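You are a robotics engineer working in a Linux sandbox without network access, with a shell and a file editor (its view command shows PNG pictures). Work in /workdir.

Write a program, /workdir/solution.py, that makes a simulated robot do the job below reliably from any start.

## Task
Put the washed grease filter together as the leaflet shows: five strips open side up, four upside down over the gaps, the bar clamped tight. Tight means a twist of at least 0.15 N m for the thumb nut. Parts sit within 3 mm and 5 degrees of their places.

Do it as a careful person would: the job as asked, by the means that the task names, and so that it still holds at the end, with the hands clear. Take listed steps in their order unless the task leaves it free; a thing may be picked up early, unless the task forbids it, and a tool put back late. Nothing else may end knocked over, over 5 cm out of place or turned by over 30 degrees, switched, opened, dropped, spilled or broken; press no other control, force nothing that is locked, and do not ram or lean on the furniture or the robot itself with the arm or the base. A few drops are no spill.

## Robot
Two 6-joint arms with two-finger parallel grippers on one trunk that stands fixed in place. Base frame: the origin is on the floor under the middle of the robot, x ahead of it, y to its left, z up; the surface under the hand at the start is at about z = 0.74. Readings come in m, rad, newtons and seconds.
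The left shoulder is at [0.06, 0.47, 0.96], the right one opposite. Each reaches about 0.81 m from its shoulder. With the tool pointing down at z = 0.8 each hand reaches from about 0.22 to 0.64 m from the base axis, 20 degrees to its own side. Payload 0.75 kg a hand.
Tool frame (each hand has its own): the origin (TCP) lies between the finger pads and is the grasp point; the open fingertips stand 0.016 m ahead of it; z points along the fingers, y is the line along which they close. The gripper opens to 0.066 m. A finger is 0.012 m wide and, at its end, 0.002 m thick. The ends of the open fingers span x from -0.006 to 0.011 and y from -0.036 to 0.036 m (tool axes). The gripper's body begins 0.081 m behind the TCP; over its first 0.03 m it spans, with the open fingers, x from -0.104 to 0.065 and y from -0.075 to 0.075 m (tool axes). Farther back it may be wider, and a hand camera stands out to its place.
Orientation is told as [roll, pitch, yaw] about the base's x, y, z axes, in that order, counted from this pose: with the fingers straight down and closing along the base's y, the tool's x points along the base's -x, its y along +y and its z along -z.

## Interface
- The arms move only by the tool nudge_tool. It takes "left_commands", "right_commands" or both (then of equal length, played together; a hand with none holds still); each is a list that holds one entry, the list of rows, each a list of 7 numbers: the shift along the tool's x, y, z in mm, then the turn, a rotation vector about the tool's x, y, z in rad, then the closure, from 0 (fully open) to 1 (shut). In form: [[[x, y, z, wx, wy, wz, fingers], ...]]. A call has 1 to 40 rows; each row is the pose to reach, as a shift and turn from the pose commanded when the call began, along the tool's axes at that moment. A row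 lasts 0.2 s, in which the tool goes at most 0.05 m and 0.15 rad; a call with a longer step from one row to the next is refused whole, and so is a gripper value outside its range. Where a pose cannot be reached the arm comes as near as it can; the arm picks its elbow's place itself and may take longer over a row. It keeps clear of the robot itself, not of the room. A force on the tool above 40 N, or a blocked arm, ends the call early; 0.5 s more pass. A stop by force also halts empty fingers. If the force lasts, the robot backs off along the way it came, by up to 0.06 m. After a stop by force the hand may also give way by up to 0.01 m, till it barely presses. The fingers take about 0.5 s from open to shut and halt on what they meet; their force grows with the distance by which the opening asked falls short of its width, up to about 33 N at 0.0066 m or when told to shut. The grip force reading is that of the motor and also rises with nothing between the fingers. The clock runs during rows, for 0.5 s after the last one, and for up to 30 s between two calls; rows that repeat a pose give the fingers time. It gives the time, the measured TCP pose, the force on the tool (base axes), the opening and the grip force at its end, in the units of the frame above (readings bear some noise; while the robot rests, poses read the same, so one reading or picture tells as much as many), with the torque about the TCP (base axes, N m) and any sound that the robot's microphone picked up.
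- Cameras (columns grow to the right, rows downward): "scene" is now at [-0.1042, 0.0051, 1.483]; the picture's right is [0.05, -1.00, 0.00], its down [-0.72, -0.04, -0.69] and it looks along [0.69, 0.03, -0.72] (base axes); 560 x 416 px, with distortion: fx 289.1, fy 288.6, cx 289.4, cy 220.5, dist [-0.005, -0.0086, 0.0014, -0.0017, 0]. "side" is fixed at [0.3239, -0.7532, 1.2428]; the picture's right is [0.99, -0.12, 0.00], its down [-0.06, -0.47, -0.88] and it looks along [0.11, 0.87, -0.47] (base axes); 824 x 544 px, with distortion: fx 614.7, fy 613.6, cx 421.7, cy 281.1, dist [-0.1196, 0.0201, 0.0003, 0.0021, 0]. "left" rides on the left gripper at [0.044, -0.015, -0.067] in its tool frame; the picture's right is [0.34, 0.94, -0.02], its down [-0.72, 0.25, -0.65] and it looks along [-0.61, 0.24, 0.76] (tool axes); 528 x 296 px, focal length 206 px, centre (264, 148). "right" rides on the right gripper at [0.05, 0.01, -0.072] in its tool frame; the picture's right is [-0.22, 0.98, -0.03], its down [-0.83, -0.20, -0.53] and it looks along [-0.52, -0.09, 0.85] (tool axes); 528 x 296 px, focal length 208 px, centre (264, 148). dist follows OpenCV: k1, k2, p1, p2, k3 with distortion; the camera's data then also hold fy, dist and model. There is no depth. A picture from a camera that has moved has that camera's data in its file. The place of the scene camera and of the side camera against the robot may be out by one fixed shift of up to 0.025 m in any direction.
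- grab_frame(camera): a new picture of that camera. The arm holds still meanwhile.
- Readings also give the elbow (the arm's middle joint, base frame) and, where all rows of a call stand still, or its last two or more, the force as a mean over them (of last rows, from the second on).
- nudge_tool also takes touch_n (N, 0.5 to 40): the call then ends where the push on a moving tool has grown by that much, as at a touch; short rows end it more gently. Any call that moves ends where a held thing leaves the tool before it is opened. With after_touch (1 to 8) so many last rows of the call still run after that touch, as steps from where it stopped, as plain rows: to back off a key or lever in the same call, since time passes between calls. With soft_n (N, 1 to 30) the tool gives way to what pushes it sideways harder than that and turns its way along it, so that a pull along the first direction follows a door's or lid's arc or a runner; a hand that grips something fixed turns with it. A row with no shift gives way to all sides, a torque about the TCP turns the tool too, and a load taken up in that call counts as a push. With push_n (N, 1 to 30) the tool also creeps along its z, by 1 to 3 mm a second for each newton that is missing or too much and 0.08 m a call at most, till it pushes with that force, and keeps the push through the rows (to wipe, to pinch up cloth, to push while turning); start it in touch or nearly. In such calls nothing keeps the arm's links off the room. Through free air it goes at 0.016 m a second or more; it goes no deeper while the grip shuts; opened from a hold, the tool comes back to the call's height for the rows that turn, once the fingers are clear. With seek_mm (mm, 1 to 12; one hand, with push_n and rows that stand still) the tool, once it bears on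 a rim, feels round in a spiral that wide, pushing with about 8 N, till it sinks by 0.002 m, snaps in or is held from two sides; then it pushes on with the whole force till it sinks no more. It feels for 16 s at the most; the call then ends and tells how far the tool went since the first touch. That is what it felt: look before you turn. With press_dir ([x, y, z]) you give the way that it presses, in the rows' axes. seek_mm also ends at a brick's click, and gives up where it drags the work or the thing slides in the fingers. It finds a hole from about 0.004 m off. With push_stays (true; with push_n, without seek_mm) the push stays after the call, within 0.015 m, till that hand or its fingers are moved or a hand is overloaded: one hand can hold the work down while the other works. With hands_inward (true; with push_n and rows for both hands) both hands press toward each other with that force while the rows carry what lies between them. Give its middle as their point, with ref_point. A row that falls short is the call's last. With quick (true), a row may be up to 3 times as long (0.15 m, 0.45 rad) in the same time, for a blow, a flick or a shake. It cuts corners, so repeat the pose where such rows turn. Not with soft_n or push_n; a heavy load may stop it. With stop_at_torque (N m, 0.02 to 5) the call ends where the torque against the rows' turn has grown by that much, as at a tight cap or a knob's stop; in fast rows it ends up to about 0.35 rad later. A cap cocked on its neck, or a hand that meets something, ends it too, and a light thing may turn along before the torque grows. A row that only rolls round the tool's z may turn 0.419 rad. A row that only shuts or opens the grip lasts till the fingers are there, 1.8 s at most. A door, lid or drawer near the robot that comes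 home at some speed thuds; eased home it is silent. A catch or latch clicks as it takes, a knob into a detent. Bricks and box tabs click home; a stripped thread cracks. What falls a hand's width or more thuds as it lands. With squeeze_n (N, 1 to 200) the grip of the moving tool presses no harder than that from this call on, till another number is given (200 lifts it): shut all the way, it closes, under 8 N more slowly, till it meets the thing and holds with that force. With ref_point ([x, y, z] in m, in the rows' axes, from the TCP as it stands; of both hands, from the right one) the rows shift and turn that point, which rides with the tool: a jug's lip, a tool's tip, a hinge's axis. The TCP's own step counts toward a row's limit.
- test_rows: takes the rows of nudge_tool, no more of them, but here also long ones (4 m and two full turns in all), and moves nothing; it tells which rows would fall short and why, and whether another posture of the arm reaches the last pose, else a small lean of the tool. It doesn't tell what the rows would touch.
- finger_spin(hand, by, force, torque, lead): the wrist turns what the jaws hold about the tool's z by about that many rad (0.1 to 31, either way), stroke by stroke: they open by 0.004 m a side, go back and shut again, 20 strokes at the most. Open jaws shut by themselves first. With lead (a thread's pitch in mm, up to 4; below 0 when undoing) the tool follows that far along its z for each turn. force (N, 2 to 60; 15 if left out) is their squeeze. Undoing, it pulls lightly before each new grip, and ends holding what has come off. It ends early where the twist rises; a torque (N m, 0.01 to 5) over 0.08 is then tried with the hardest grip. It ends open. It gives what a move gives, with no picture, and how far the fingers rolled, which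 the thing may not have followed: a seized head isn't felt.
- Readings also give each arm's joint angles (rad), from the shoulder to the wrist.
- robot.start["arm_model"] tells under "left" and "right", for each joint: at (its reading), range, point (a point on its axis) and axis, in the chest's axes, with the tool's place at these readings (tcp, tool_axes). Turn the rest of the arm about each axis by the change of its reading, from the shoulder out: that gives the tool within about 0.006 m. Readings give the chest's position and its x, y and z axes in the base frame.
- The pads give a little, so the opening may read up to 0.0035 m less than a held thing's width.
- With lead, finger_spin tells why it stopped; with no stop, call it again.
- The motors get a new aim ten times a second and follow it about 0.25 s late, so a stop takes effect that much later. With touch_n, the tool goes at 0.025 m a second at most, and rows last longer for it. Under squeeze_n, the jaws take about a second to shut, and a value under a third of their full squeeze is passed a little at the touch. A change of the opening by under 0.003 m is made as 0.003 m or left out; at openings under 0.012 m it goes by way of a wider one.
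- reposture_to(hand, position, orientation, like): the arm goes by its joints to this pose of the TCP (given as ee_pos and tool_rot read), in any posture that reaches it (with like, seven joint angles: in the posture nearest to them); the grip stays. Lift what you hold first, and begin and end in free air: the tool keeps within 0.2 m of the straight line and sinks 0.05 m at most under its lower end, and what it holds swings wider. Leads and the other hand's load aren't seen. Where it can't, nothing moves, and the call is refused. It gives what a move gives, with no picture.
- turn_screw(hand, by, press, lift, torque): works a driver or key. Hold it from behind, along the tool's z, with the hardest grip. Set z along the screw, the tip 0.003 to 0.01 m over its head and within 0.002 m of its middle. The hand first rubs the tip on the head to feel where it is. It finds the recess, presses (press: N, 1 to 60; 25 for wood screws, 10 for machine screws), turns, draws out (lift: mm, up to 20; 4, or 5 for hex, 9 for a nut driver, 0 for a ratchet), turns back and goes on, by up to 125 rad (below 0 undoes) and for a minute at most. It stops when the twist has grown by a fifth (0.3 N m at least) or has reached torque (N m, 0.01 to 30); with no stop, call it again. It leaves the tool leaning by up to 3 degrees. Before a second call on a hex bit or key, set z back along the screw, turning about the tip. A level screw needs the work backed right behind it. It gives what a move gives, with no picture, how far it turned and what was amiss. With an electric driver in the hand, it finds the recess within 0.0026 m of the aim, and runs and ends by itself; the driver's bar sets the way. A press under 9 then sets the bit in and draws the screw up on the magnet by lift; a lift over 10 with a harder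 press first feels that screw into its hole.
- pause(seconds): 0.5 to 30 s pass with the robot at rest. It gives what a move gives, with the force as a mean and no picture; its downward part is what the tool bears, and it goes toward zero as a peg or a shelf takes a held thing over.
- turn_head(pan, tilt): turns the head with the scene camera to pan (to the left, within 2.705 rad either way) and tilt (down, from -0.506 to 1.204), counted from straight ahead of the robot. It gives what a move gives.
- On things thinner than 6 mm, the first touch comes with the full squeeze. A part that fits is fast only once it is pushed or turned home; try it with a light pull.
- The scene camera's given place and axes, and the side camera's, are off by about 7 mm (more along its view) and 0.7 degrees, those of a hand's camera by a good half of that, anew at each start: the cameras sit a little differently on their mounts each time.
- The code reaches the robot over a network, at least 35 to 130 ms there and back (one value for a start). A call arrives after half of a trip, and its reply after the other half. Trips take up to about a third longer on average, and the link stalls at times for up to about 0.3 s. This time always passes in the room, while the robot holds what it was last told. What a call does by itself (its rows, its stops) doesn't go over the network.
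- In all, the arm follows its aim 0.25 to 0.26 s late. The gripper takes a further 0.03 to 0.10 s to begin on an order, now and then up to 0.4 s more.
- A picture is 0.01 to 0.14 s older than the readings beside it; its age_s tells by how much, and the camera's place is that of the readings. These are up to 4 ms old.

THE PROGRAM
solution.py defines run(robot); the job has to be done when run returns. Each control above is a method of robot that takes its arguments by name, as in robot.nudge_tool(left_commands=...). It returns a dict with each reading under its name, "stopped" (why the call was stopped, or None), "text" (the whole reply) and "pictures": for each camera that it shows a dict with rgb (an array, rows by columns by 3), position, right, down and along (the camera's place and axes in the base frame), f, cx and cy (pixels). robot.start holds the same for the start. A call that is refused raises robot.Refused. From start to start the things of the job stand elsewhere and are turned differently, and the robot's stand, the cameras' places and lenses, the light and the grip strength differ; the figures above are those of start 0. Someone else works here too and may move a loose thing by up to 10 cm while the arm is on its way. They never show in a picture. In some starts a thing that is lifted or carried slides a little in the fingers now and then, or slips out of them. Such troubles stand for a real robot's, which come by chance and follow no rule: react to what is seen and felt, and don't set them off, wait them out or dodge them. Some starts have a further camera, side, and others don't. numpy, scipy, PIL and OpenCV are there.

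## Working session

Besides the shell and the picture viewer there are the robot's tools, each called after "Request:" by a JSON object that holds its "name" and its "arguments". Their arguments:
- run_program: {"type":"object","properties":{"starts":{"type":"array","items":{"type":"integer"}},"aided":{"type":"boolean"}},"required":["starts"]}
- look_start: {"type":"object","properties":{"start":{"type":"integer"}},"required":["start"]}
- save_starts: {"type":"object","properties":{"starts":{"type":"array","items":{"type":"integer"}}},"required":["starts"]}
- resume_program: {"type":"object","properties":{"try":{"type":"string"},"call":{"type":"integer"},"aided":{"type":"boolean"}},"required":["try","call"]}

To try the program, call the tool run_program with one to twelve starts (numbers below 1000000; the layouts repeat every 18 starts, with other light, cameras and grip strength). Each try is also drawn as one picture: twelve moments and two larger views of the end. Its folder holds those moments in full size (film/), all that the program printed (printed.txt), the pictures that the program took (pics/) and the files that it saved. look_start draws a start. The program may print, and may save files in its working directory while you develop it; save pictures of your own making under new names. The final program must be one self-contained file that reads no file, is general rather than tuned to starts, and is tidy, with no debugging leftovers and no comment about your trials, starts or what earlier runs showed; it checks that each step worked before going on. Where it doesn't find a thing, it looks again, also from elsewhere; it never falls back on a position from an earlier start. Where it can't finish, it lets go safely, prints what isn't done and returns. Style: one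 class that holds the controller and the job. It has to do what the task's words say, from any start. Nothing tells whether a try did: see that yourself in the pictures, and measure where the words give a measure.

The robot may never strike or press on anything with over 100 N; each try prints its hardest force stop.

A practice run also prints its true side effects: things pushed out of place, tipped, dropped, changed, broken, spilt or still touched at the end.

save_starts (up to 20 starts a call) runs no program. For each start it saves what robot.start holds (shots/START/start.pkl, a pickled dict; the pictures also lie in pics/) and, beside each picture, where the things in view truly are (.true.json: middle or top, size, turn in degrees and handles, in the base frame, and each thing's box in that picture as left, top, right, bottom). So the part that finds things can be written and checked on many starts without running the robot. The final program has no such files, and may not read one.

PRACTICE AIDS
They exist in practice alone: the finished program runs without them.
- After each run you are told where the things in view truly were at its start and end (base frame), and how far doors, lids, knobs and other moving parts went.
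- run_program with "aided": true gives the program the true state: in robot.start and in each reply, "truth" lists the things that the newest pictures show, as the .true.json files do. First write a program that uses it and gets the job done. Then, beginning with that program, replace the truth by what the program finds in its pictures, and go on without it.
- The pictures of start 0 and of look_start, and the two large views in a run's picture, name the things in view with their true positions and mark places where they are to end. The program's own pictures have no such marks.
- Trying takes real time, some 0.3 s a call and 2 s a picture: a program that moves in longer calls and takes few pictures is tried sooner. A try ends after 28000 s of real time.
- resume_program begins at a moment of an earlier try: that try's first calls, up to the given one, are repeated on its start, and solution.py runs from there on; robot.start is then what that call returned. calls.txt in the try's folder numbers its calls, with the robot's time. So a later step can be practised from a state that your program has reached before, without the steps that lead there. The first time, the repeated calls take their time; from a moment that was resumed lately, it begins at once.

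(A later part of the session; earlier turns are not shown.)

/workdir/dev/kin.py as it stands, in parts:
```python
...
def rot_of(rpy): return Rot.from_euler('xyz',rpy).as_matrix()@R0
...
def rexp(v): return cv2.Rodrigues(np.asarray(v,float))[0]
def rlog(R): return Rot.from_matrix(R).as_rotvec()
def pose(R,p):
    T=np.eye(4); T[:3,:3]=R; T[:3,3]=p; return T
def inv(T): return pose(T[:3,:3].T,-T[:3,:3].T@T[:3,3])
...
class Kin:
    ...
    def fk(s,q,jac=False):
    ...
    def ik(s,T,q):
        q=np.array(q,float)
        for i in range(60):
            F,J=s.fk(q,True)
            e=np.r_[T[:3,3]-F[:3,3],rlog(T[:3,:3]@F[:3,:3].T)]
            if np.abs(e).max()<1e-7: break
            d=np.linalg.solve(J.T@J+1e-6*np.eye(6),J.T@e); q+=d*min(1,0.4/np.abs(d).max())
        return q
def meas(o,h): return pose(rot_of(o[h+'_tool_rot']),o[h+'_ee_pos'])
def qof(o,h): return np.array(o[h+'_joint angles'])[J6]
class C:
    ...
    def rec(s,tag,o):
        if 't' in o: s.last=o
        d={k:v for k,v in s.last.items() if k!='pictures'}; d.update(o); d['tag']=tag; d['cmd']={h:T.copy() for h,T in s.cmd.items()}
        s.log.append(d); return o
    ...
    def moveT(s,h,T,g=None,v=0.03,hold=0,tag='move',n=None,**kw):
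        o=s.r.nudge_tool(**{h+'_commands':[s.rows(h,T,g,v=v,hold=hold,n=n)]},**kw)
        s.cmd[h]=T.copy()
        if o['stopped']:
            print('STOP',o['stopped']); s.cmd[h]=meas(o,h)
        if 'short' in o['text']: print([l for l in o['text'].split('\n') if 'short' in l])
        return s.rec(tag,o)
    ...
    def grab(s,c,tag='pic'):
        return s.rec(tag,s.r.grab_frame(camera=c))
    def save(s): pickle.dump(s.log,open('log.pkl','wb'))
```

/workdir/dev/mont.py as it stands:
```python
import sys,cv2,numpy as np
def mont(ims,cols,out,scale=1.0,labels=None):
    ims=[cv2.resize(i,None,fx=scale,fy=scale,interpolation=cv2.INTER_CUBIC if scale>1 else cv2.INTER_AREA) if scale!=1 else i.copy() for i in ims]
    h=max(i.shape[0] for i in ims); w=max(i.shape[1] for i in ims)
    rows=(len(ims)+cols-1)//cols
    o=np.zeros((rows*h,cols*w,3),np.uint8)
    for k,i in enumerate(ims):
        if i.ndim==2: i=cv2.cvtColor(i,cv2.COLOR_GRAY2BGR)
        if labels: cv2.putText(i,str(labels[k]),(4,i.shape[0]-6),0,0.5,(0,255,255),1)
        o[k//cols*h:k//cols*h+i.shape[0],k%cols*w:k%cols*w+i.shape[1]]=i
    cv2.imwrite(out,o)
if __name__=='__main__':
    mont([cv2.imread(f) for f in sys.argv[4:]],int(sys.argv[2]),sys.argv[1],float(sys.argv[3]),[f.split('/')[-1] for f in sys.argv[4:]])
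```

Request:
{"name": "run_program", "arguments": {"starts": [0,1]}}

```text
start 0: the program ran to its end; ended at 206 s after 237 calls; force stops 0; side effects: none; picture: runs/003_start0/film.png
truly, at the start (base frame, m): filter frame middle [0.458, 0.046, 0.774], turned -82.0 degrees; baffle strip middle [0.463, 0.223, 0.76], turned -84.0 degrees; baffle strip middle [0.455, 0.276, 0.76], turned 96.0 degrees; baffle strip middle [0.466, 0.328, 0.76], turned 89.0 degrees; baffle strip middle [0.549, 0.415, 0.76], turned -161.0 degrees; baffle strip middle [0.473, 0.478, 0.757], turned -27.0 degrees; baffle strip middle [0.452, -0.143, 0.76], turned 91.0 degrees; baffle strip middle [0.451, -0.199, 0.76], turned 93.0 degrees; baffle strip middle [0.453, -0.247, 0.76], turned 91.0 degrees; baffle strip middle [0.463, -0.304, 0.76], turned 100.0 degrees; clamp bar middle [0.34, 0.198, 0.764], turned 80.0 degrees; thumb nut middle [0.305, 0.308, 0.76], turned 159.0 degrees; thumb nut middle [0.289, -0.217, 0.76], turned 142.0 degrees; filter parts board middle [0.43, 0.05, 0.746], turned -91.0 degrees; leaflet middle [0.741, 0.104, 0.873], turned -82.0 degrees
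truly, at the end (base frame, m): filter frame middle [0.458, 0.046, 0.774], turned -82.0 degrees; baffle strip middle [0.463, 0.223, 0.76], turned -84.0 degrees; baffle strip middle [0.455, 0.276, 0.76], turned 96.0 degrees; baffle strip middle [0.466, 0.328, 0.76], turned 89.0 degrees; baffle strip middle [0.549, 0.415, 0.76], turned -161.0 degrees; baffle strip middle [0.473, 0.478, 0.757], turned -27.0 degrees; baffle strip middle [0.452, -0.143, 0.76], turned 91.0 degrees; baffle strip middle [0.451, -0.199, 0.76], turned 93.0 degrees; baffle strip middle [0.453, -0.247, 0.76], turned 91.0 degrees; baffle strip middle [0.463, -0.304, 0.76], turned 100.0 degrees; clamp bar middle [0.34, 0.198, 0.764], turned 80.0 degrees; thumb nut middle [0.305, 0.308, 0.76], turned 159.0 degrees; thumb nut middle [0.289, -0.217, 0.76], turned 142.0 degrees; filter parts board middle [0.43, 0.05, 0.746], turned -91.0 degrees; leaflet middle [0.741, 0.104, 0.873], turned -82.0 degrees
t: 5.7
left_ee_pos: [0.4354, 0.1031, 0.9101]
left_tool_rot: [0.023, 0.019, 0.007]
left_contact_force: [-8.5, 8.1, -0.1]
left_wrist_torque: [-0.02, 0.07, 0.12]
left_finger_gap: 0.066
left_grasp_force: 0.1
left_joint angles: [0.775, 0.679, 0.0, 1.047, -0.002, 1.447, 0.78]
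left_elbow: [0.2278, 0.306, 1.1561]
right_ee_pos: [0.3011, -0.3474, 1.0007]
right_tool_rot: [0.004, 0.002, 0.003]
right_contact_force: [4.6, 2.9, 1.7]
right_wrist_torque: [-0.06, 0.03, -0.09]
right_finger_gap: 0.066
right_grasp_force: 0.1
right_joint angles: [0.466, -0.269, 0.0, 2.058, 0.005, 1.354, 0.461]
right_elbow: [0.0401, -0.48, 1.2649]
chest position: [-0.0001, -0.0, 0.9602]
chest axes: [[1.0, 0.0, 0.0], [0.0, 1.0, 0.0], [0.0, 0.0, 1.0]]
head pan, tilt: [0.051, 0.81]
115.86415028572083

start 1: the program ran to its end; ended at 211 s after 237 calls; force stops 0; side effects: none; picture: runs/003_start1/film.png
truly, at the start (base frame, m): filter frame middle [0.503, -0.008, 0.765], turned -103.0 degrees; baffle strip middle [0.528, 0.161, 0.75], turned 77.0 degrees; baffle strip middle [0.539, 0.21, 0.75], turned 77.0 degrees; baffle strip middle [0.528, 0.266, 0.75], turned 75.0 degrees; baffle strip middle [0.57, 0.305, 0.75], turned 74.0 degrees; baffle strip middle [0.475, 0.374, 0.75], turned 87.0 degrees; baffle strip middle [0.45, -0.174, 0.75], turned 77.0 degrees; baffle strip middle [0.437, -0.229, 0.75], turned -110.0 degrees; baffle strip middle [0.424, -0.285, 0.75], turned 77.0 degrees; baffle strip middle [0.385, -0.338, 0.75], turned 90.0 degrees; clamp bar middle [0.352, 0.026, 0.755], turned -107.0 degrees; thumb nut middle [0.382, 0.299, 0.75], turned -150.0 degrees; thumb nut middle [0.405, -0.403, 0.741], turned 11.0 degrees; filter parts board middle [0.462, 0.002, 0.736], turned -103.0 degrees
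truly, at the end (base frame, m): filter frame middle [0.503, -0.008, 0.765], turned -103.0 degrees; baffle strip middle [0.528, 0.161, 0.75], turned 77.0 degrees; baffle strip middle [0.539, 0.21, 0.75], turned 77.0 degrees; baffle strip middle [0.528, 0.266, 0.75], turned 75.0 degrees; baffle strip middle [0.57, 0.305, 0.75], turned 74.0 degrees; baffle strip middle [0.475, 0.374, 0.75], turned 87.0 degrees; baffle strip middle [0.45, -0.174, 0.75], turned 77.0 degrees; baffle strip middle [0.437, -0.229, 0.75], turned -110.0 degrees; baffle strip middle [0.424, -0.285, 0.75], turned 77.0 degrees; baffle strip middle [0.385, -0.338, 0.75], turned 90.0 degrees; clamp bar middle [0.352, 0.026, 0.755], turned -107.0 degrees; thumb nut middle [0.382, 0.299, 0.75], turned -150.0 degrees; thumb nut middle [0.405, -0.403, 0.741], turned 11.0 degrees; filter parts board middle [0.462, 0.002, 0.736], turned -103.0 degrees; leaflet middle [0.736, -0.055, 0.863], turned -104.0 degrees
t: 5.2
left_ee_pos: [0.4415, 0.1036, 0.9155]
left_tool_rot: [0.009, 0.007, 0.012]
left_contact_force: [1.3, -1.5, 2.8]
left_wrist_torque: [0.1, 0.04, 0.1]
left_finger_gap: 0.0661
left_grasp_force: 0.1
left_joint angles: [0.766, 0.675, 0.0, 1.033, -0.002, 1.443, 0.777]
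left_elbow: [0.2291, 0.3079, 1.1571]
right_ee_pos: [0.3017, -0.351, 0.9986]
right_tool_rot: [-0.002, -0.002, 0.0]
right_contact_force: [5.8, 1.6, 1.6]
right_wrist_torque: [0.04, 0.01, 0.1]
right_finger_gap: 0.0661
right_grasp_force: 0.0
right_joint angles: [0.459, -0.272, 0.0, 2.066, -0.002, 1.346, 0.459]
right_elbow: [0.0389, -0.4801, 1.2651]
chest position: [0.0001, 0.0001, 0.96]
chest axes: [[1.0, 0.0, 0.0], [0.0, 1.0, 0.0], [0.0, 0.0, 1.0]]
head pan, tilt: [0.077, 1.005]
121.4018166065216
```

Request:
{"name": "save_starts", "arguments": {"starts": [18,19,20,21,36,37,1000,5001]}}

```text
shots/18: start.pkl, pics/000_scene.true.json, pics/000_right.true.json, pics/000_left.true.json, pics/000_side.true.json
shots/19: start.pkl, pics/000_scene.true.json, pics/000_right.true.json, pics/000_left.true.json, pics/000_side.true.json
shots/20: start.pkl, pics/000_scene.true.json, pics/000_right.true.json, pics/000_left.true.json, pics/000_side.true.json
shots/21: start.pkl, pics/000_scene.true.json, pics/000_right.true.json, pics/000_left.true.json, pics/000_side.true.json
shots/36: start.pkl, pics/000_scene.true.json, pics/000_right.true.json, pics/000_left.true.json, pics/000_side.true.json
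shots/37: start.pkl, pics/000_scene.true.json, pics/000_right.true.json, pics/000_left.true.json, pics/000_side.true.json
shots/1000: start.pkl, pics/000_scene.true.json, pics/000_right.true.json, pics/000_left.true.json, pics/000_side.true.json
shots/5001: start.pkl, pics/000_scene.true.json, pics/000_right.true.json, pics/000_left.true.json, pics/000_side.true.json
```

```bash
cd /workdir; python3 -c "
import pickle,json
for i in (0,18,36,1,19,37,10,1000):
    s=pickle.load(open(f'shots/{i}/start.pkl','rb'))
    t=json.load(open(f'shots/{i}/pics/000_scene.true.json'))
    print('---',i,list(s['pictures']), s['left_ee_pos'], s['right_ee_pos'], s['head pan, tilt'])
    for x in [t['things'][k] for k in (0,4,5,11)]: print('  ',x['name'],x['centre'],x['size'],x['yaw'],x['tilt'])
"; python3 -c "import matplotlib" ; cat > dev/an1.py <<'EOF'
import sys; sys.path.insert(0,'dev')
from kin import *
np.set_printoptions(precision=1,suppress=True,linewidth=200)
L=pickle.load(open(sys.argv[1],'rb')); k=Kin(L[0],'left'); h='left'
qc=np.array([k.ik(o['cmd'][h],qof(o,h)) for o in L]); qm=np.array([k.ik(meas(o,h),qof(o,h)) for o in L]); qr=np.array([qof(o,h) for o in L])
print('read-ik',((qr-qm)*1000).mean(0),((qr-qm)*1000).std(0))
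W,H=1700,190
im=np.full((H*6,W,3),255,np.uint8)
for j in range(6):
    m=qc[3:,j].mean()
    for arr,col in ((qc,(255,0,0)),(qm,(0,0,255))):
        pts=np.c_[np.arange(len(L))*7,H*j+H/2-(arr[:,j]-m)*1800][3:]
        cv2.polylines(im,[pts.astype(np.int32)],False,col,1,cv2.LINE_AA)
    cv2.line(im,(0,H*j),(W,H*j),(0,0,0))
cv2.imwrite('v/a.png',im)
for i,o in enumerate(L):
    if i<7 or o['tag'] in('j1',) or i>len(L)-5: print(i,o['tag'],o['t'],(qm[i]-qc[i])*1000,(meas(o,h)-o['cmd'][h])[:3,3]*1000,o['left_contact_force'],qr[i]*1000)
EOF
python3 dev/an1.py runs/003_start0/log.pkl
```

```text
--- 0 ['scene', 'right', 'left', 'side'] [0.3294, 0.1273, 1.016] [0.2997, -0.187, 1.074] [0.051, 0.81]
   filter frame [0.458, 0.046, 0.774] [0.263, 0.164, 0.044] -82.0 0
   baffle strip [0.549, 0.415, 0.76] [0.029, 0.153, 0.015] -161.0 0
   baffle strip [0.473, 0.478, 0.757] [0.029, 0.153, 0.015] -27.0 7
   thumb nut [0.305, 0.308, 0.76] [0.024, 0.023, 0.015] 159.0 0
--- 18 ['scene', 'right', 'left', 'side'] [0.3437, 0.0773, 0.9908] [0.2609, -0.1241, 1.0676] [0.162, 0.901]
   filter frame [0.458, 0.046, 0.774] [0.263, 0.164, 0.044] -82.0 0
   baffle strip [0.549, 0.415, 0.76] [0.029, 0.153, 0.015] -161.0 0
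   baffle strip [0.473, 0.478, 0.757] [0.029, 0.153, 0.015] -27.0 7
   thumb nut [0.305, 0.308, 0.76] [0.024, 0.023, 0.015] 159.0 0
--- 36 ['scene', 'right', 'left', 'side'] [0.3382, 0.1003, 1.0005] [0.4052, -0.2478, 1.0336] [0.22, 1.068]
   filter frame [0.458, 0.046, 0.774] [0.263, 0.164, 0.044] -82.0 0
   baffle strip [0.549, 0.415, 0.76] [0.029, 0.153, 0.015] -161.0 0
   baffle strip [0.473, 0.478, 0.757] [0.029, 0.153, 0.015] -27.0 7
   thumb nut [0.305, 0.308, 0.76] [0.024, 0.023, 0.015] 159.0 0
--- 1 ['scene', 'right', 'left', 'side'] [0.2875, 0.0262, 1.0324] [0.4118, -0.3219, 1.0018] [0.077, 1.005]
   filter frame [0.503, -0.008, 0.765] [0.28, 0.175, 0.046] -103.0 0
   baffle strip [0.57, 0.305, 0.75] [0.03, 0.163, 0.016] 74.0 0
   baffle strip [0.475, 0.374, 0.75] [0.03, 0.163, 0.016] 87.0 0
   thumb nut [0.382, 0.299, 0.75] [0.025, 0.024, 0.016] -150.0 0
--- 19 ['scene', 'right', 'left', 'side'] [0.3508, 0.0392, 1.0107] [0.3491, -0.2298, 1.0405] [0.11, 0.929]
   filter frame [0.503, -0.008, 0.765] [0.28, 0.175, 0.046] -103.0 0
   baffle strip [0.57, 0.305, 0.75] [0.03, 0.163, 0.016] 74.0 0
   baffle strip [0.475, 0.374, 0.75] [0.03, 0.163, 0.016] 87.0 0
   thumb nut [0.382, 0.299, 0.75] [0.025, 0.024, 0.016] -150.0 0
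--- 37 ['scene', 'right', 'left', 'side'] [0.2873, 0.0316, 1.0542] [0.386, -0.3168, 1.0211] [0.003, 1.018]
   filter frame [0.503, -0.008, 0.765] [0.28, 0.175, 0.046] -103.0 0
   baffle strip [0.57, 0.305, 0.75] [0.03, 0.163, 0.016] 74.0 0
   baffle strip [0.475, 0.374, 0.75] [0.03, 0.163, 0.016] 87.0 0
   thumb nut [0.382, 0.299, 0.75] [0.025, 0.024, 0.016] -150.0 0
--- 10 ['scene', 'right', 'left', 'side'] [0.3028, 0.1836, 1.0677] [0.3413, -0.0872, 0.9764] [0.435, 0.815]
   filter frame [0.429, 0.203, 0.785] [0.285, 0.178, 0.047] -80.0 0
   baffle strip [0.456, 0.566, 0.77] [0.031, 0.166, 0.017] -69.0 0
   baffle strip [0.266, 0.59, 0.767] [0.031, 0.166, 0.017] 123.0 11
   thumb nut [0.225, 0.427, 0.77] [0.026, 0.025, 0.017] 44.0 0
--- 1000 ['scene', 'right', 'left', 'side'] [0.395, 0.3396, 1.0843] [0.2867, -0.0355, 1.0527] [0.321, 0.827]
   filter frame [0.429, 0.203, 0.785] [0.285, 0.178, 0.047] -80.0 0
   baffle strip [0.456, 0.566, 0.77] [0.031, 0.166, 0.017] -69.0 0
   baffle strip [0.266, 0.59, 0.767] [0.031, 0.166, 0.017] 123.0 11
   thumb nut [0.225, 0.427, 0.77] [0.026, 0.025, 0.017] 44.0 0
read-ik [ 0.3 -0.9  0.4  0.3  0.2  0.4] [0.5 0.9 1.4 0.8 1.2 0.9]
0 start 0.0 [0. 0. 0. 0. 0. 0.] [0. 0. 0.] [-0.4, -0.2, 0.2] [ 904.  283. 1340.    0. 1541.  899.]
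1 pause 2.6 [ 0.5  0.3 -0.5 -2.8  0.5  0.6] [0.3 0.2 0. ] [0.2, -0.8, 0.5] [ 904.  283. 1340.   -2. 1541.  899.]
2 move 4.4 [ 0.5  0.3 -0.5 -2.8  0.5  0.6] [0.3 0.2 0. ] [0.3, -0.4, 1.4] [ 904.  283. 1340.   -2. 1541.  899.]
3 repo 5.7 [ 3.   8.2 18.9 -3.   2.5 10.2] [-4.6  3.1 -9.9] [-8.5, 8.1, -0.1] [ 775.  679. 1047.   -2. 1447.  780.]
4 pause 7.3 [ 2.5  9.9 15.  -1.5  3.4  9.5] [-4.1  2.6 -9.6] [-9.6, 8.0, -0.8] [ 775.  681. 1044.   -2. 1447.  780.]
5 pause 8.9 [ 2.5  9.9 15.  -1.5  3.4  9.5] [-4.1  2.6 -9.6] [-8.2, 8.2, -0.8] [ 775.  681. 1044.   -2. 1447.  780.]
6 pause 10.5 [ 2.5  9.9 15.  -1.5  3.4  9.5] [-4.1  2.6 -9.6] [-8.1, 8.0, -0.8] [ 775.  681. 1044.   -2. 1447.  780.]
115 j1 100.5 [-3.9 22.7  5.1  2.5  0.6  2.4] [ -0.7   2.9 -13.5] [-1.2, 2.1, -0.6] [ 768.  698. 1037.    3. 1442.  773.]
116 j1 101.3 [-3.7 13.8  8.3  1.8 -4.4  2.8] [-0.3  2.5 -9.8] [3.0, -3.3, 2.5] [ 768.  698. 1037.    3. 1440.  773.]
117 j1 102.1 [-4.5  9.7  8.   2.4 -1.9  1.8] [-0.2  2.8 -7.5] [-3.4, 4.5, 0.3] [ 768.  702. 1037.    3. 1442.  773.]
118 j1 102.9 [-4.1 10.3  8.   1.7 -1.7  2.2] [-0.3  2.9 -7.8] [-4.5, 4.4, 0.8] [ 768.  709. 1037.    3. 1442.  773.]
119 j1 103.8 [-3.8 10.3  7.3  3.  -2.4  2.1] [-0.5  2.4 -7.6] [-3.8, 3.6, 0.9] [ 768.  716. 1037.    3. 1442.  773.]
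120 j1 104.6 [-3.4 10.3  7.1  1.5 -2.1  2.6] [-0.5  2.5 -7.5] [-3.2, 2.6, 1.8] [ 768.  721. 1037.    3. 1440.  773.]
121 j1 105.4 [-4.  17.6  6.7  3.6  1.6  1.5] [ -1.3   3.2 -11.2] [-4.7, 4.4, 0.2] [ 768.  721. 1037.    3. 1443.  773.]
122 j1 106.2 [-4.2 24.7  5.6  3.6 -0.3  1.4] [ -1.    3.1 -14.7] [2.7, -3.4, 0.0] [ 768.  721. 1037.    3. 1442.  773.]
123 j1 107.0 [-3.9 31.1  6.8  2.9  1.2  1.7] [ -1.7   3.7 -18.4] [3.2, -3.3, -0.9] [ 768.  721. 1037.    3. 1443.  773.]
124 j1 107.9 [-3.9 38.1  4.2  2.2  3.2  1.9] [ -1.7   3.9 -21.3] [4.0, -2.8, -2.1] [ 768.  721. 1033.    3. 1445.  773.]
125 j1 108.7 [-4.3 45.1  2.8  2.9  3.9  1.4] [ -1.7   4.  -24.6] [3.4, -3.0, -3.7] [ 768.  721. 1033.    3. 1445.  773.]
126 j1 109.6 [-4.7 37.8  5.1  3.1 -2.5  1.4] [ -0.6   3.2 -21.5] [8.1, -7.9, 0.1] [ 768.  709. 1033.    3. 1442.  773.]
127 j1 110.4 [-4.6 41.8  3.8  3.1  1.8  1.5] [ -1.1   3.6 -23.2] [5.2, -5.0, -2.3] [ 768.  705. 1033.    3. 1445.  773.]
128 j1 111.2 [-4.7 41.1  3.   3.2  3.2  1.5] [ -1.    3.6 -22.6] [7.8, -9.0, -1.1] [ 768.  696. 1033.    3. 1445.  773.]
129 j1 112.1 [-4.  36.2  5.2  2.6 -0.6  2.6] [ -0.7   2.9 -20.7] [10.8, -9.7, 0.3] [ 768.  686. 1035.    3. 1442.  773.]
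130 j1 112.9 [-4.7 32.5 11.2  3.4 -5.  -0.2] [ -0.8   3.2 -20.6] [9.5, -9.7, -0.5] [ 768.  675. 1040.    3. 1438.  773.]
131 j1 113.7 [-4.  35.5  8.5  2.  -1.2  0.7] [ -0.9   3.3 -21.4] [8.6, -7.7, -0.3] [ 768.  668. 1040.    3. 1440.  773.]
132 j1 114.5 [-4.3 37.6 10.2  2.   2.   0.4] [ -1.5   4.1 -23. ] [5.4, -5.1, -1.6] [ 768.  665. 1040.    3. 1445.  773.]
133 j1 115.3 [-4.5 27.8 11.2  3.5 -0.4  0.1] [ -1.3   3.6 -18.1] [1.1, -1.4, -2.0] [ 768.  663. 1040.    3. 1443.  773.]
134 j1 116.1 [-4.7 22.1  9.2  3.6 -4.  -0.2] [ -0.3   2.7 -14.5] [3.6, -2.5, 0.8] [ 768.  663. 1040.    3. 1438.  773.]
135 j1 117.0 [-4.4 15.1  9.2  2.8 -0.4  0.2] [ -0.6   3.1 -10.7] [-4.9, 4.5, -0.6] [ 768.  663. 1040.    3. 1440.  773.]
136 j1 117.8 [-2.3 10.3 11.6 -1.5 -2.3  0.9] [-0.9  3.  -8.9] [-6.5, 6.5, -0.2] [ 770.  667. 1040.    0. 1440.  773.]
137 j1 118.6 [-2.7 14.1  9.3 -1.7  1.9  0.5] [ -1.1   3.5 -10.2] [-6.8, 8.9, -1.9] [ 770.  677. 1038.   -2. 1445.  773.]
138 j1 119.5 [-3.  15.5  4.5 -1.   3.4 -0. ] [-0.5  3.  -9.5] [-7.1, 7.6, -1.3] [ 770.  682. 1038.   -2. 1443.  773.]
234 j5 197.9 [-1.6 19.2  7.5  0.9 -5.5 -8.9] [ -0.7   1.6 -12.4] [4.4, -3.2, 2.3] [ 771.  689. 1037.    2. 1438.  763.]
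235 pause 200.5 [-1.6 19.2  7.5  0.9 -5.5 -8.9] [ -0.7   1.6 -12.4] [4.6, -3.6, 1.6] [ 771.  689. 1037.    2. 1438.  763.]
236 pause 203.1 [-1.6 19.2  7.5  0.9 -5.5 -8.9] [ -0.7   1.6 -12.4] [5.1, -3.8, 1.4] [ 771.  689. 1037.    2. 1438.  763.]
237 pause 205.7 [-1.6 19.2  7.5  0.9 -5.5 -8.9] [ -0.7   1.6 -12.4] [3.5, -4.0, 1.1] [ 771.  689. 1037.    2. 1438.  763.]Traceback (most recent call last):
  File "<string>", line 1, in <module>
    import matplotlib
ModuleNotFoundError: No module named 'matplotlib'
```

View /workdir/v/a.png

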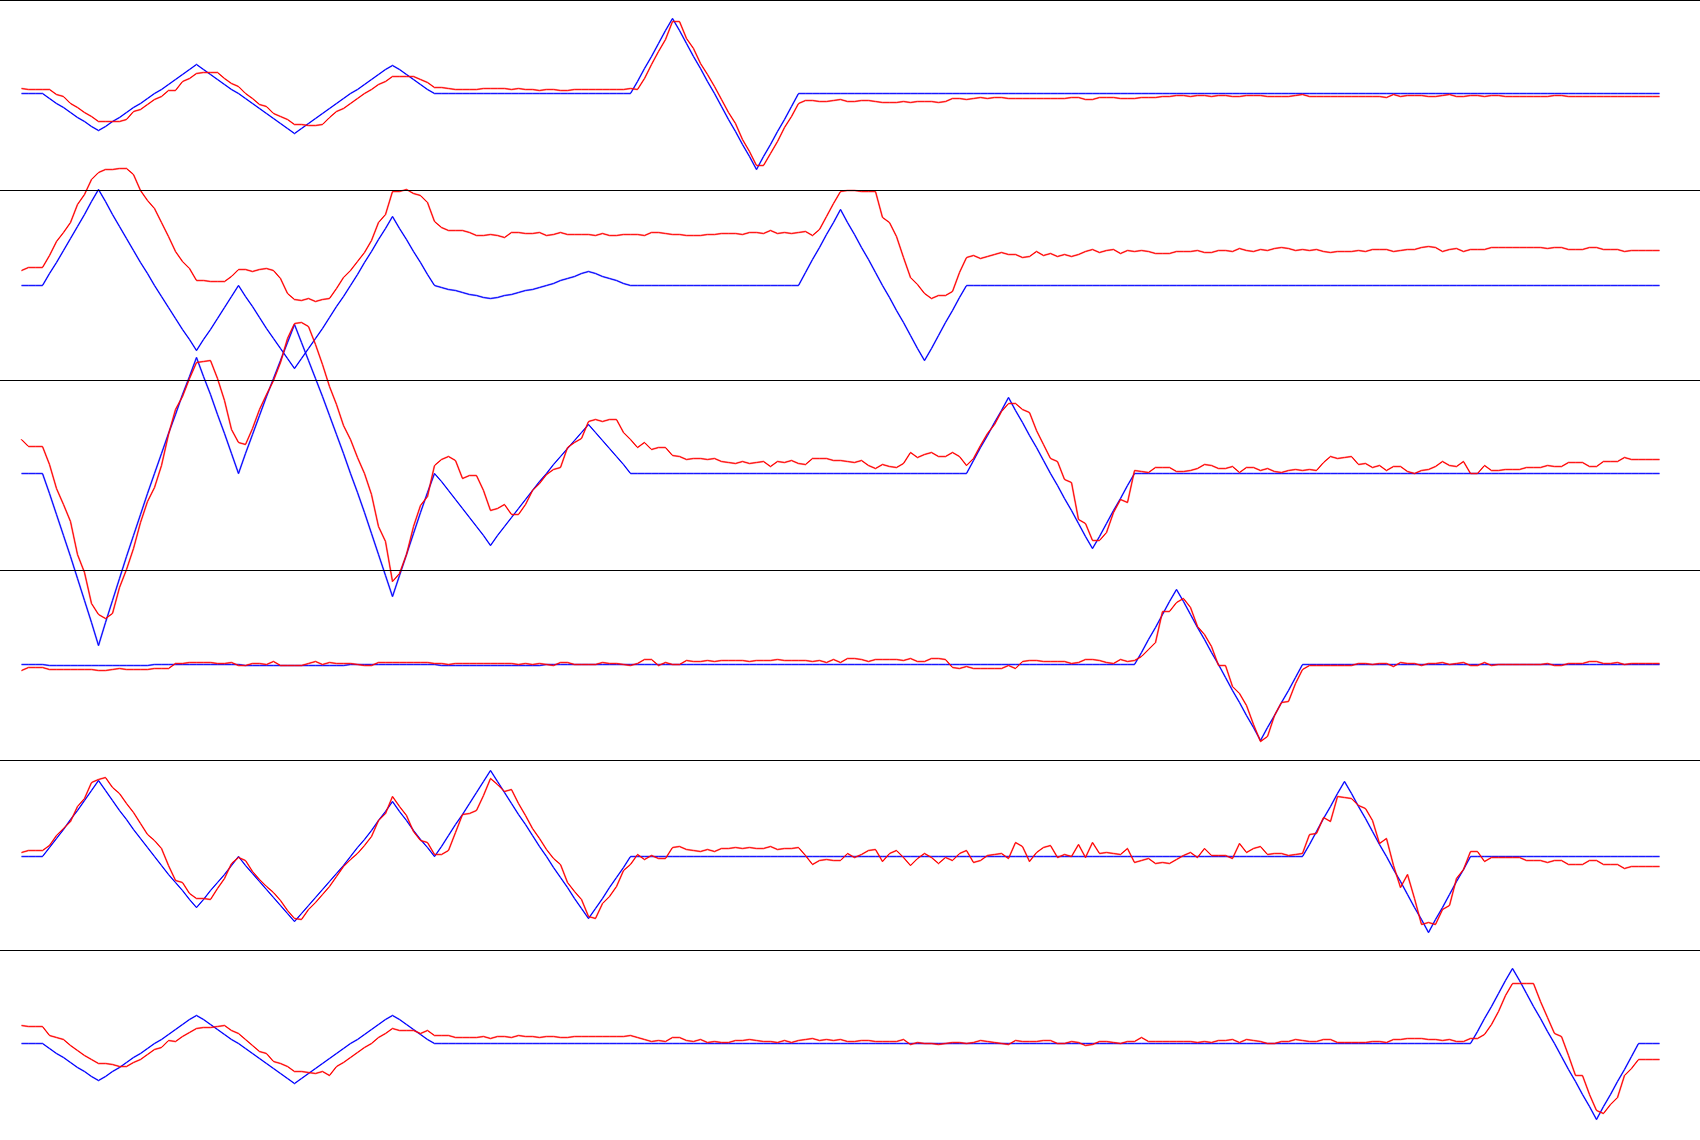

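```bash
cd /workdir; cat >> dev/kin.py <<'EOF'
    def goq(s,h,q1,g=None,tag='move'):
        k=s.k[h]; q0=k.ik(s.cmd[h],qof(s.last,h))
        W=lambda T:T[:3,3]-0.2*T[:3,2]
        w0,w1=W(k.fk(q0)),W(k.fk(q1))
        n=max(2,int(np.ceil(max(np.linalg.norm(w1-w0)/0.025,np.abs(q1-q0).sum()/0.16))))
        while True:
            P=[]
            for t in np.arange(1,n+1)/n:
                T=k.fk(q0+(q1-q0)*t); T[:3,3]+=w0+(w1-w0)*t-W(T); P.append(T)
            Q=[s.cmd[h]]+P
            if all(np.linalg.norm(a[:3,3]-b[:3,3])<0.048 and np.linalg.norm(rlog(a[:3,:3].T@b[:3,:3]))<0.14 for a,b in zip(Q,Q[1:])): break
            n+=2
        if g is not None: s.g[h]=g
        for i in range(0,n,20):
            rows=[]
            for T in P[i:i+20]:
                D=inv(s.cmd[h])@T; rows.append([*map(float,D[:3,3]*1000),*map(float,rlog(D[:3,:3])),s.g[h]])
            rows.append(rows[-1])
            o=s.r.nudge_tool(**{h+'_commands':[rows]}); s.cmd[h]=T
            if o['stopped']: print('STOP',o['stopped']); s.cmd[h]=meas(o,h)
            if 'short' in o['text']: print([l for l in o['text'].split('\n') if 'short' in l])
            s.rec(tag,o)
    def solve(s,h,T):
        k=s.k[h]; w=T[:3,3]-0.2*T[:3,2]-k.pt[1]
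        if not 0.2<np.linalg.norm(w)<0.585: return None
        q=np.array([np.arctan2(w[1],w[0])*k.ax[0][2],0.3,1.4,0,1.4,0.])
        F=k.fk(q); k.fk(q,True); q[5]=rlog(T[:3,:3]@F[:3,:3].T)@k.A[5]
        q=k.ik(T,q); q[5]=(q[5]+np.pi)%(2*np.pi)-np.pi
        if np.abs(k.fk(q)-T).max()<1e-4 and (q>k.rng[:,0]+0.1).all() and (q<k.rng[:,1]-0.1).all() and abs(q[3])<1.3 and q[4]>0.3: return q
EOF
cat dev/kin.py > solution.py; cat >> solution.py <<'EOF'
def run(robot):
    c=C(robot); rng=np.random.default_rng(int(robot.start['left_ee_pos'][0]*1e4))
    t0=time.time()
    tr=robot.start['truth']
    cam={}
    for h in c.cmd:
        p=robot.start['pictures'][h]; cam[h]=inv(c.cmd[h])@pose(np.c_[p['right'],p['down'],p['along']],p['position'])
    park={h:c.solve(h,pose(rot_of([0,0,sg*0.9]),[0.22,sg*0.68,1.05])) for h,sg in (('left',1),('right',-1))}
    for h in park: c.goq(h,park[h])
    c.rec('head',robot.turn_head(pan=0.15,tilt=0.9)); c.grab('scene','scene')
    if 'side' in robot.start['pictures']: c.grab('side','side')
    fr=[t for t in tr if t['name']=='filter frame'][0]
    for h,sg in (('left',1),('right',-1)):
        for x,y in ((0.3,0.55),(0.48,0.55),(0.48,0.35),(0.3,0.35),(0.3,0.12),(0.44,0.12)):
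            q=c.solve(h,pose(rot_of([0,0,0]),[x,sg*y,1.0]))
            if q is not None: c.goq(h,q); c.grab(h,'survey')
        q=c.solve(h,pose(rot_of([0,0,0]),[0.36,sg*0.2,0.92])); c.goq(h,q)
        for g in (0,0.3,0.55,0.8):
            c.moveT(h,c.cmd[h],g=g,hold=2); c.grab(h,'grip')
        c.moveT(h,c.cmd[h],g=0,hold=2)
        views=[]
        near=[t for t in tr if t['name'] in('baffle strip','thumb nut') and (t['centre'][1]-fr['centre'][1])*sg>0]+[t for t in tr if t['name']=='clamp bar']*2
        for t in [fr]*18+near:
            for tries in range(300):
                R=rexp(np.r_[rng.uniform(-0.45,0.45,2),0])@rot_of([0,0,rng.uniform(-np.pi,np.pi)])
                tgt=np.array(t['centre'])+np.r_[rng.uniform(-1,1,2)*([0.04,0.1] if t is fr else 0.02),0]
                d=rng.uniform(0.17,0.33) if t is fr else rng.uniform(0.14,0.2)
                p=tgt-R@(cam[h][:3,3]+cam[h][:3,:3]@np.array([0,-0.35,0.94])*d)
                if p[2]<fr['centre'][2]+0.075 or (p-0.1*R[:,2])[0]>0.52: continue
                q=c.solve(h,pose(R,p))
                if q is not None: views.append((q,t['name'])); break
        views.sort(key=lambda v:v[0][5])
        for q,n in views: c.goq(h,q); c.grab(h,n)
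        c.goq(h,park[h])
    print(time.time()-t0)
    c.save()
EOF
```

```text
(no output)
```

Request:
{"name": "run_program", "arguments": {"starts": [0,1,2,3,10,13], "aided": true}}

```text
start 0: the program ran to its end; ended at 273 s after 164 calls; force stops 0; side effects: none; picture: runs/005_start0/film.png
truly, at the start (base frame, m): filter frame middle [0.458, 0.046, 0.774], turned -82.0 degrees; baffle strip middle [0.463, 0.223, 0.76], turned -84.0 degrees; baffle strip middle [0.455, 0.276, 0.76], turned 96.0 degrees; baffle strip middle [0.466, 0.328, 0.76], turned 89.0 degrees; baffle strip middle [0.549, 0.415, 0.76], turned -161.0 degrees; baffle strip middle [0.473, 0.478, 0.757], turned -27.0 degrees; baffle strip middle [0.452, -0.143, 0.76], turned 91.0 degrees; baffle strip middle [0.451, -0.199, 0.76], turned 93.0 degrees; baffle strip middle [0.453, -0.247, 0.76], turned 91.0 degrees; baffle strip middle [0.463, -0.304, 0.76], turned 100.0 degrees; clamp bar middle [0.34, 0.198, 0.764], turned 80.0 degrees; thumb nut middle [0.305, 0.308, 0.76], turned 159.0 degrees; thumb nut middle [0.289, -0.217, 0.76], turned 142.0 degrees; filter parts board middle [0.43, 0.05, 0.746], turned -91.0 degrees; leaflet middle [0.741, 0.104, 0.873], turned -82.0 degrees
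truly, at the end (base frame, m): filter frame middle [0.458, 0.046, 0.774], turned -82.0 degrees; baffle strip middle [0.463, 0.223, 0.76], turned -84.0 degrees; baffle strip middle [0.455, 0.276, 0.76], turned 96.0 degrees; baffle strip middle [0.466, 0.328, 0.76], turned 89.0 degrees; baffle strip middle [0.549, 0.415, 0.76], turned -161.0 degrees; baffle strip middle [0.473, 0.478, 0.757], turned -27.0 degrees; baffle strip middle [0.452, -0.143, 0.76], turned 91.0 degrees; baffle strip middle [0.451, -0.199, 0.76], turned 93.0 degrees; baffle strip middle [0.453, -0.247, 0.76], turned 91.0 degrees; baffle strip middle [0.463, -0.304, 0.76], turned 100.0 degrees; clamp bar middle [0.34, 0.198, 0.764], turned 80.0 degrees; thumb nut middle [0.305, 0.308, 0.76], turned 159.0 degrees; thumb nut middle [0.289, -0.217, 0.76], turned 142.0 degrees
173.0475401878357

start 1: the program ran to its end; ended at 281 s after 162 calls; force stops 0; side effects: none; picture: runs/005_start1/film.png
truly, at the start (base frame, m): filter frame middle [0.503, -0.008, 0.765], turned -103.0 degrees; baffle strip middle [0.528, 0.161, 0.75], turned 77.0 degrees; baffle strip middle [0.539, 0.21, 0.75], turned 77.0 degrees; baffle strip middle [0.528, 0.266, 0.75], turned 75.0 degrees; baffle strip middle [0.57, 0.305, 0.75], turned 74.0 degrees; baffle strip middle [0.475, 0.374, 0.75], turned 87.0 degrees; baffle strip middle [0.45, -0.174, 0.75], turned 77.0 degrees; baffle strip middle [0.437, -0.229, 0.75], turned -110.0 degrees; baffle strip middle [0.424, -0.285, 0.75], turned 77.0 degrees; baffle strip middle [0.385, -0.338, 0.75], turned 90.0 degrees; clamp bar middle [0.352, 0.026, 0.755], turned -107.0 degrees; thumb nut middle [0.382, 0.299, 0.75], turned -150.0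 degrees; thumb nut middle [0.405, -0.403, 0.741], turned 11.0 degrees; filter parts board middle [0.462, 0.002, 0.736], turned -103.0 degrees
truly, at the end (base frame, m): filter frame middle [0.503, -0.008, 0.765], turned -103.0 degrees; baffle strip middle [0.528, 0.161, 0.75], turned 77.0 degrees; baffle strip middle [0.539, 0.21, 0.75], turned 77.0 degrees; baffle strip middle [0.528, 0.266, 0.75], turned 75.0 degrees; baffle strip middle [0.57, 0.305, 0.75], turned 74.0 degrees; baffle strip middle [0.475, 0.374, 0.75], turned 87.0 degrees; baffle strip middle [0.45, -0.174, 0.75], turned 77.0 degrees; baffle strip middle [0.437, -0.229, 0.75], turned -110.0 degrees; baffle strip middle [0.424, -0.285, 0.75], turned 77.0 degrees; baffle strip middle [0.385, -0.338, 0.75], turned 90.0 degrees; clamp bar middle [0.352, 0.026, 0.755], turned -107.0 degrees; thumb nut middle [0.382, 0.299, 0.75], turned -150.0 degrees; thumb nut middle [0.405, -0.403, 0.741], turned 11.0 degrees
177.03002619743347

start 2: the program ran to its end; ended at 277 s after 164 calls; force stops 0; side effects: none; picture: runs/005_start2/film.png
truly, at the start (base frame, m): filter frame middle [0.475, 0.09, 0.769], turned -86.0 degrees; baffle strip middle [0.439, 0.268, 0.754], turned -90.0 degrees; baffle strip middle [0.298, 0.388, 0.754], turned 159.0 degrees; baffle strip middle [0.432, 0.354, 0.754], turned -80.0 degrees; baffle strip middle [0.44, 0.413, 0.754], turned 93.0 degrees; baffle strip middle [0.468, 0.488, 0.754], turned -72.0 degrees; baffle strip middle [0.479, -0.077, 0.754], turned -83.0 degrees; baffle strip middle [0.488, -0.142, 0.754], turned -86.0 degrees; baffle strip middle [0.487, -0.202, 0.754], turned -80.0 degrees; baffle strip middle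 [0.495, -0.261, 0.754], turned -84.0 degrees; clamp bar middle [0.349, 0.023, 0.759], turned -82.0 degrees; thumb nut middle [0.569, 0.279, 0.754], turned -172.0 degrees; thumb nut middle [0.379, -0.191, 0.754], turned 55.0 degrees; filter parts board middle [0.43, 0.087, 0.74], turned -87.0 degrees
truly, at the end (base frame, m): filter frame middle [0.475, 0.09, 0.769], turned -86.0 degrees; baffle strip middle [0.439, 0.268, 0.754], turned -90.0 degrees; baffle strip middle [0.298, 0.388, 0.754], turned 159.0 degrees; baffle strip middle [0.432, 0.354, 0.754], turned -80.0 degrees; baffle strip middle [0.44, 0.413, 0.754], turned 93.0 degrees; baffle strip middle [0.468, 0.488, 0.754], turned -72.0 degrees; baffle strip middle [0.479, -0.077, 0.754], turned -83.0 degrees; baffle strip middle [0.488, -0.142, 0.754], turned -86.0 degrees; baffle strip middle [0.487, -0.202, 0.754], turned -80.0 degrees; baffle strip middle [0.495, -0.261, 0.754], turned -84.0 degrees; clamp bar middle [0.349, 0.023, 0.759], turned -82.0 degrees; thumb nut middle [0.569, 0.279, 0.754], turned -172.0 degrees; thumb nut middle [0.379, -0.191, 0.754], turned 55.0 degrees
173.35018587112427

start 3: the program ran to its end; ended at 261 s after 160 calls; force stops 0; side effects: none; picture: runs/005_start3/film.png
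truly, at the start (base frame, m): filter frame middle [0.527, 0.021, 0.772], turned -98.0 degrees; baffle strip middle [0.546, 0.199, 0.758], turned 86.0 degrees; baffle strip middle [0.558, 0.246, 0.758], turned 83.0 degrees; baffle strip middle [0.417, 0.282, 0.758], turned -9.0 degrees; baffle strip middle [0.584, 0.341, 0.758], turned 135.0 degrees; baffle strip middle [0.519, 0.453, 0.754], turned 29.0 degrees; baffle strip middle [0.506, -0.133, 0.758], turned -100.0 degrees; baffle strip middle [0.49, -0.192, 0.758], turned -105.0 degrees; baffle strip middle [0.517, -0.252, 0.758], turned -97.0 degrees; baffle strip middle [0.468, -0.301, 0.758], turned -111.0 degrees; clamp bar middle [0.399, 0.029, 0.763], turned 84.0 degrees; thumb nut middle [0.365, 0.129, 0.758], turned 39.0 degrees; thumb nut middle [0.442, -0.37, 0.749], turned 139.0 degrees; filter parts board middle [0.504, 0.031, 0.744], turned -97.0 degrees; leaflet middle [0.772, -0.062, 0.871], turned -93.0 degrees
truly, at the end (base frame, m): filter frame middle [0.527, 0.021, 0.772], turned -98.0 degrees; baffle strip middle [0.546, 0.199, 0.758], turned 86.0 degrees; baffle strip middle [0.558, 0.246, 0.758], turned 83.0 degrees; baffle strip middle [0.417, 0.282, 0.758], turned -9.0 degrees; baffle strip middle [0.584, 0.341, 0.758], turned 135.0 degrees; baffle strip middle [0.519, 0.453, 0.754], turned 29.0 degrees; baffle strip middle [0.506, -0.133, 0.758], turned -100.0 degrees; baffle strip middle [0.49, -0.192, 0.758], turned -105.0 degrees; baffle strip middle [0.517, -0.252, 0.758], turned -97.0 degrees; baffle strip middle [0.468, -0.301, 0.758], turned -111.0 degrees; clamp bar middle [0.399, 0.029, 0.763], turned 84.0 degrees; thumb nut middle [0.365, 0.129, 0.758], turned 39.0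 degrees; thumb nut middle [0.442, -0.37, 0.749], turned 139.0 degrees
166.32088994979858

start 10: the program ran to its end; ended at 284 s after 167 calls; force stops 0; side effects: none; picture: runs/005_start10/film.png
truly, at the start (base frame, m): filter frame middle [0.429, 0.203, 0.785], turned -80.0 degrees; baffle strip middle [0.376, 0.368, 0.77], turned 100.0 degrees; baffle strip middle [0.377, 0.418, 0.77], turned 100.0 degrees; baffle strip middle [0.374, 0.473, 0.77], turned 104.0 degrees; baffle strip middle [0.456, 0.566, 0.77], turned -69.0 degrees; baffle strip middle [0.266, 0.59, 0.767], turned 123.0 degrees; baffle strip middle [0.456, 0.034, 0.77], turned -87.0 degrees; baffle strip middle [0.46, -0.034, 0.77], turned -81.0 degrees; baffle strip middle [0.478, -0.082, 0.77], turned -83.0 degrees; baffle strip middle [0.475, -0.149, 0.77], turned -70.0 degrees; clamp bar middle [0.304, 0.152, 0.775], turned 100.0 degrees; thumb nut middle [0.225, 0.427, 0.77], turned 44.0 degrees; thumb nut middle [0.517, -0.199, 0.758], turned -3.0 degrees; filter parts board middle [0.388, 0.196, 0.755], turned -80.0 degrees
truly, at the end (base frame, m): filter frame middle [0.429, 0.203, 0.785], turned -80.0 degrees; baffle strip middle [0.376, 0.368, 0.77], turned 100.0 degrees; baffle strip middle [0.377, 0.418, 0.77], turned 100.0 degrees; baffle strip middle [0.374, 0.473, 0.77], turned 104.0 degrees; baffle strip middle [0.456, 0.566, 0.77], turned -69.0 degrees; baffle strip middle [0.266, 0.59, 0.767], turned 123.0 degrees; baffle strip middle [0.456, 0.034, 0.77], turned -87.0 degrees; baffle strip middle [0.46, -0.034, 0.77], turned -81.0 degrees; baffle strip middle [0.478, -0.082, 0.77], turned -83.0 degrees; baffle strip middle [0.475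, -0.149, 0.77], turned -70.0 degrees; clamp bar middle [0.304, 0.152, 0.775], turned 100.0 degrees; thumb nut middle [0.225, 0.427, 0.77], turned 44.0 degrees; thumb nut middle [0.517, -0.199, 0.758], turned -3.0 degrees
180.20922327041626

start 13: the program ran to its end; ended at 255 s after 160 calls; force stops 0; side effects: none; picture: runs/005_start13/film.png
truly, at the start (base frame, m): filter frame middle [0.515, -0.015, 0.78], turned -104.0 degrees; baffle strip middle [0.541, 0.157, 0.765], turned 76.0 degrees; baffle strip middle [0.547, 0.221, 0.765], turned 88.0 degrees; baffle strip middle [0.661, 0.269, 0.765], turned -123.0 degrees; baffle strip middle [0.45, 0.329, 0.765], turned 163.0 degrees; baffle strip middle [0.515, 0.352, 0.765], turned 156.0 degrees; baffle strip middle [0.459, -0.185, 0.765], turned 76.0 degrees; baffle strip middle [0.437, -0.246, 0.765], turned -97.0 degrees; baffle strip middle [0.438, -0.304, 0.765], turned 76.0 degrees; baffle strip middle [0.43, -0.363, 0.765], turned 79.0 degrees; clamp bar middle [0.384, 0.002, 0.77], turned 84.0 degrees; thumb nut middle [0.434, 0.198, 0.765], turned -178.0 degrees; thumb nut middle [0.34, -0.172, 0.765], turned -76.0 degrees; filter parts board middle [0.472, -0.005, 0.751], turned -104.0 degrees
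truly, at the end (base frame, m): filter frame middle [0.515, -0.015, 0.78], turned -104.0 degrees; baffle strip middle [0.541, 0.157, 0.765], turned 76.0 degrees; baffle strip middle [0.547, 0.221, 0.765], turned 88.0 degrees; baffle strip middle [0.661, 0.269, 0.765], turned -123.0 degrees; baffle strip middle [0.45, 0.329, 0.765], turned 163.0 degrees; baffle strip middle [0.515, 0.352, 0.765], turned 156.0 degrees; baffle strip middle [0.459, -0.185, 0.765], turned 76.0 degrees; baffle strip middle [0.437, -0.246, 0.765], turned -97.0 degrees; baffle strip middle [0.438, -0.304, 0.765], turned 76.0 degrees; baffle strip middle [0.43, -0.363, 0.765], turned 79.0 degrees; clamp bar middle [0.384, 0.002, 0.77], turned 84.0 degrees; thumb nut middle [0.434, 0.198, 0.765], turned -178.0 degrees; thumb nut middle [0.34, -0.172, 0.765], turned -76.0 degrees
165.40590977668762
```

```bash
cd /workdir; df -h . | tail -1; cat > dev/data.py <<'EOF'
import sys; sys.path.insert(0,'/workdir/dev')
from kin import *
from mont import mont
def load(run):
    L=pickle.load(open(f'/workdir/runs/{run}/log.pkl','rb')); P=[]
    for o in L[1:]:
        if 'taken' in o and o.get('pictures'):
            (c,p),=o['pictures'].items(); P.append(dict(cam=c,tag=o['tag'],pic=p,o=o,img=p['rgb'][...,::-1].copy()))
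    return L,P
EOF
python3 -c "
import sys; sys.path.insert(0,'dev')
from data import *
L,P=load('005_start1')
S=[(i,p) for i,p in enumerate(P) if p['tag']=='filter frame']
mont([p['img'] for i,p in S],5,'v/a.png',0.7,[i for i,p in S])
"
```

```text
/dev/vda        252G  1.9G   80G   3% /
```

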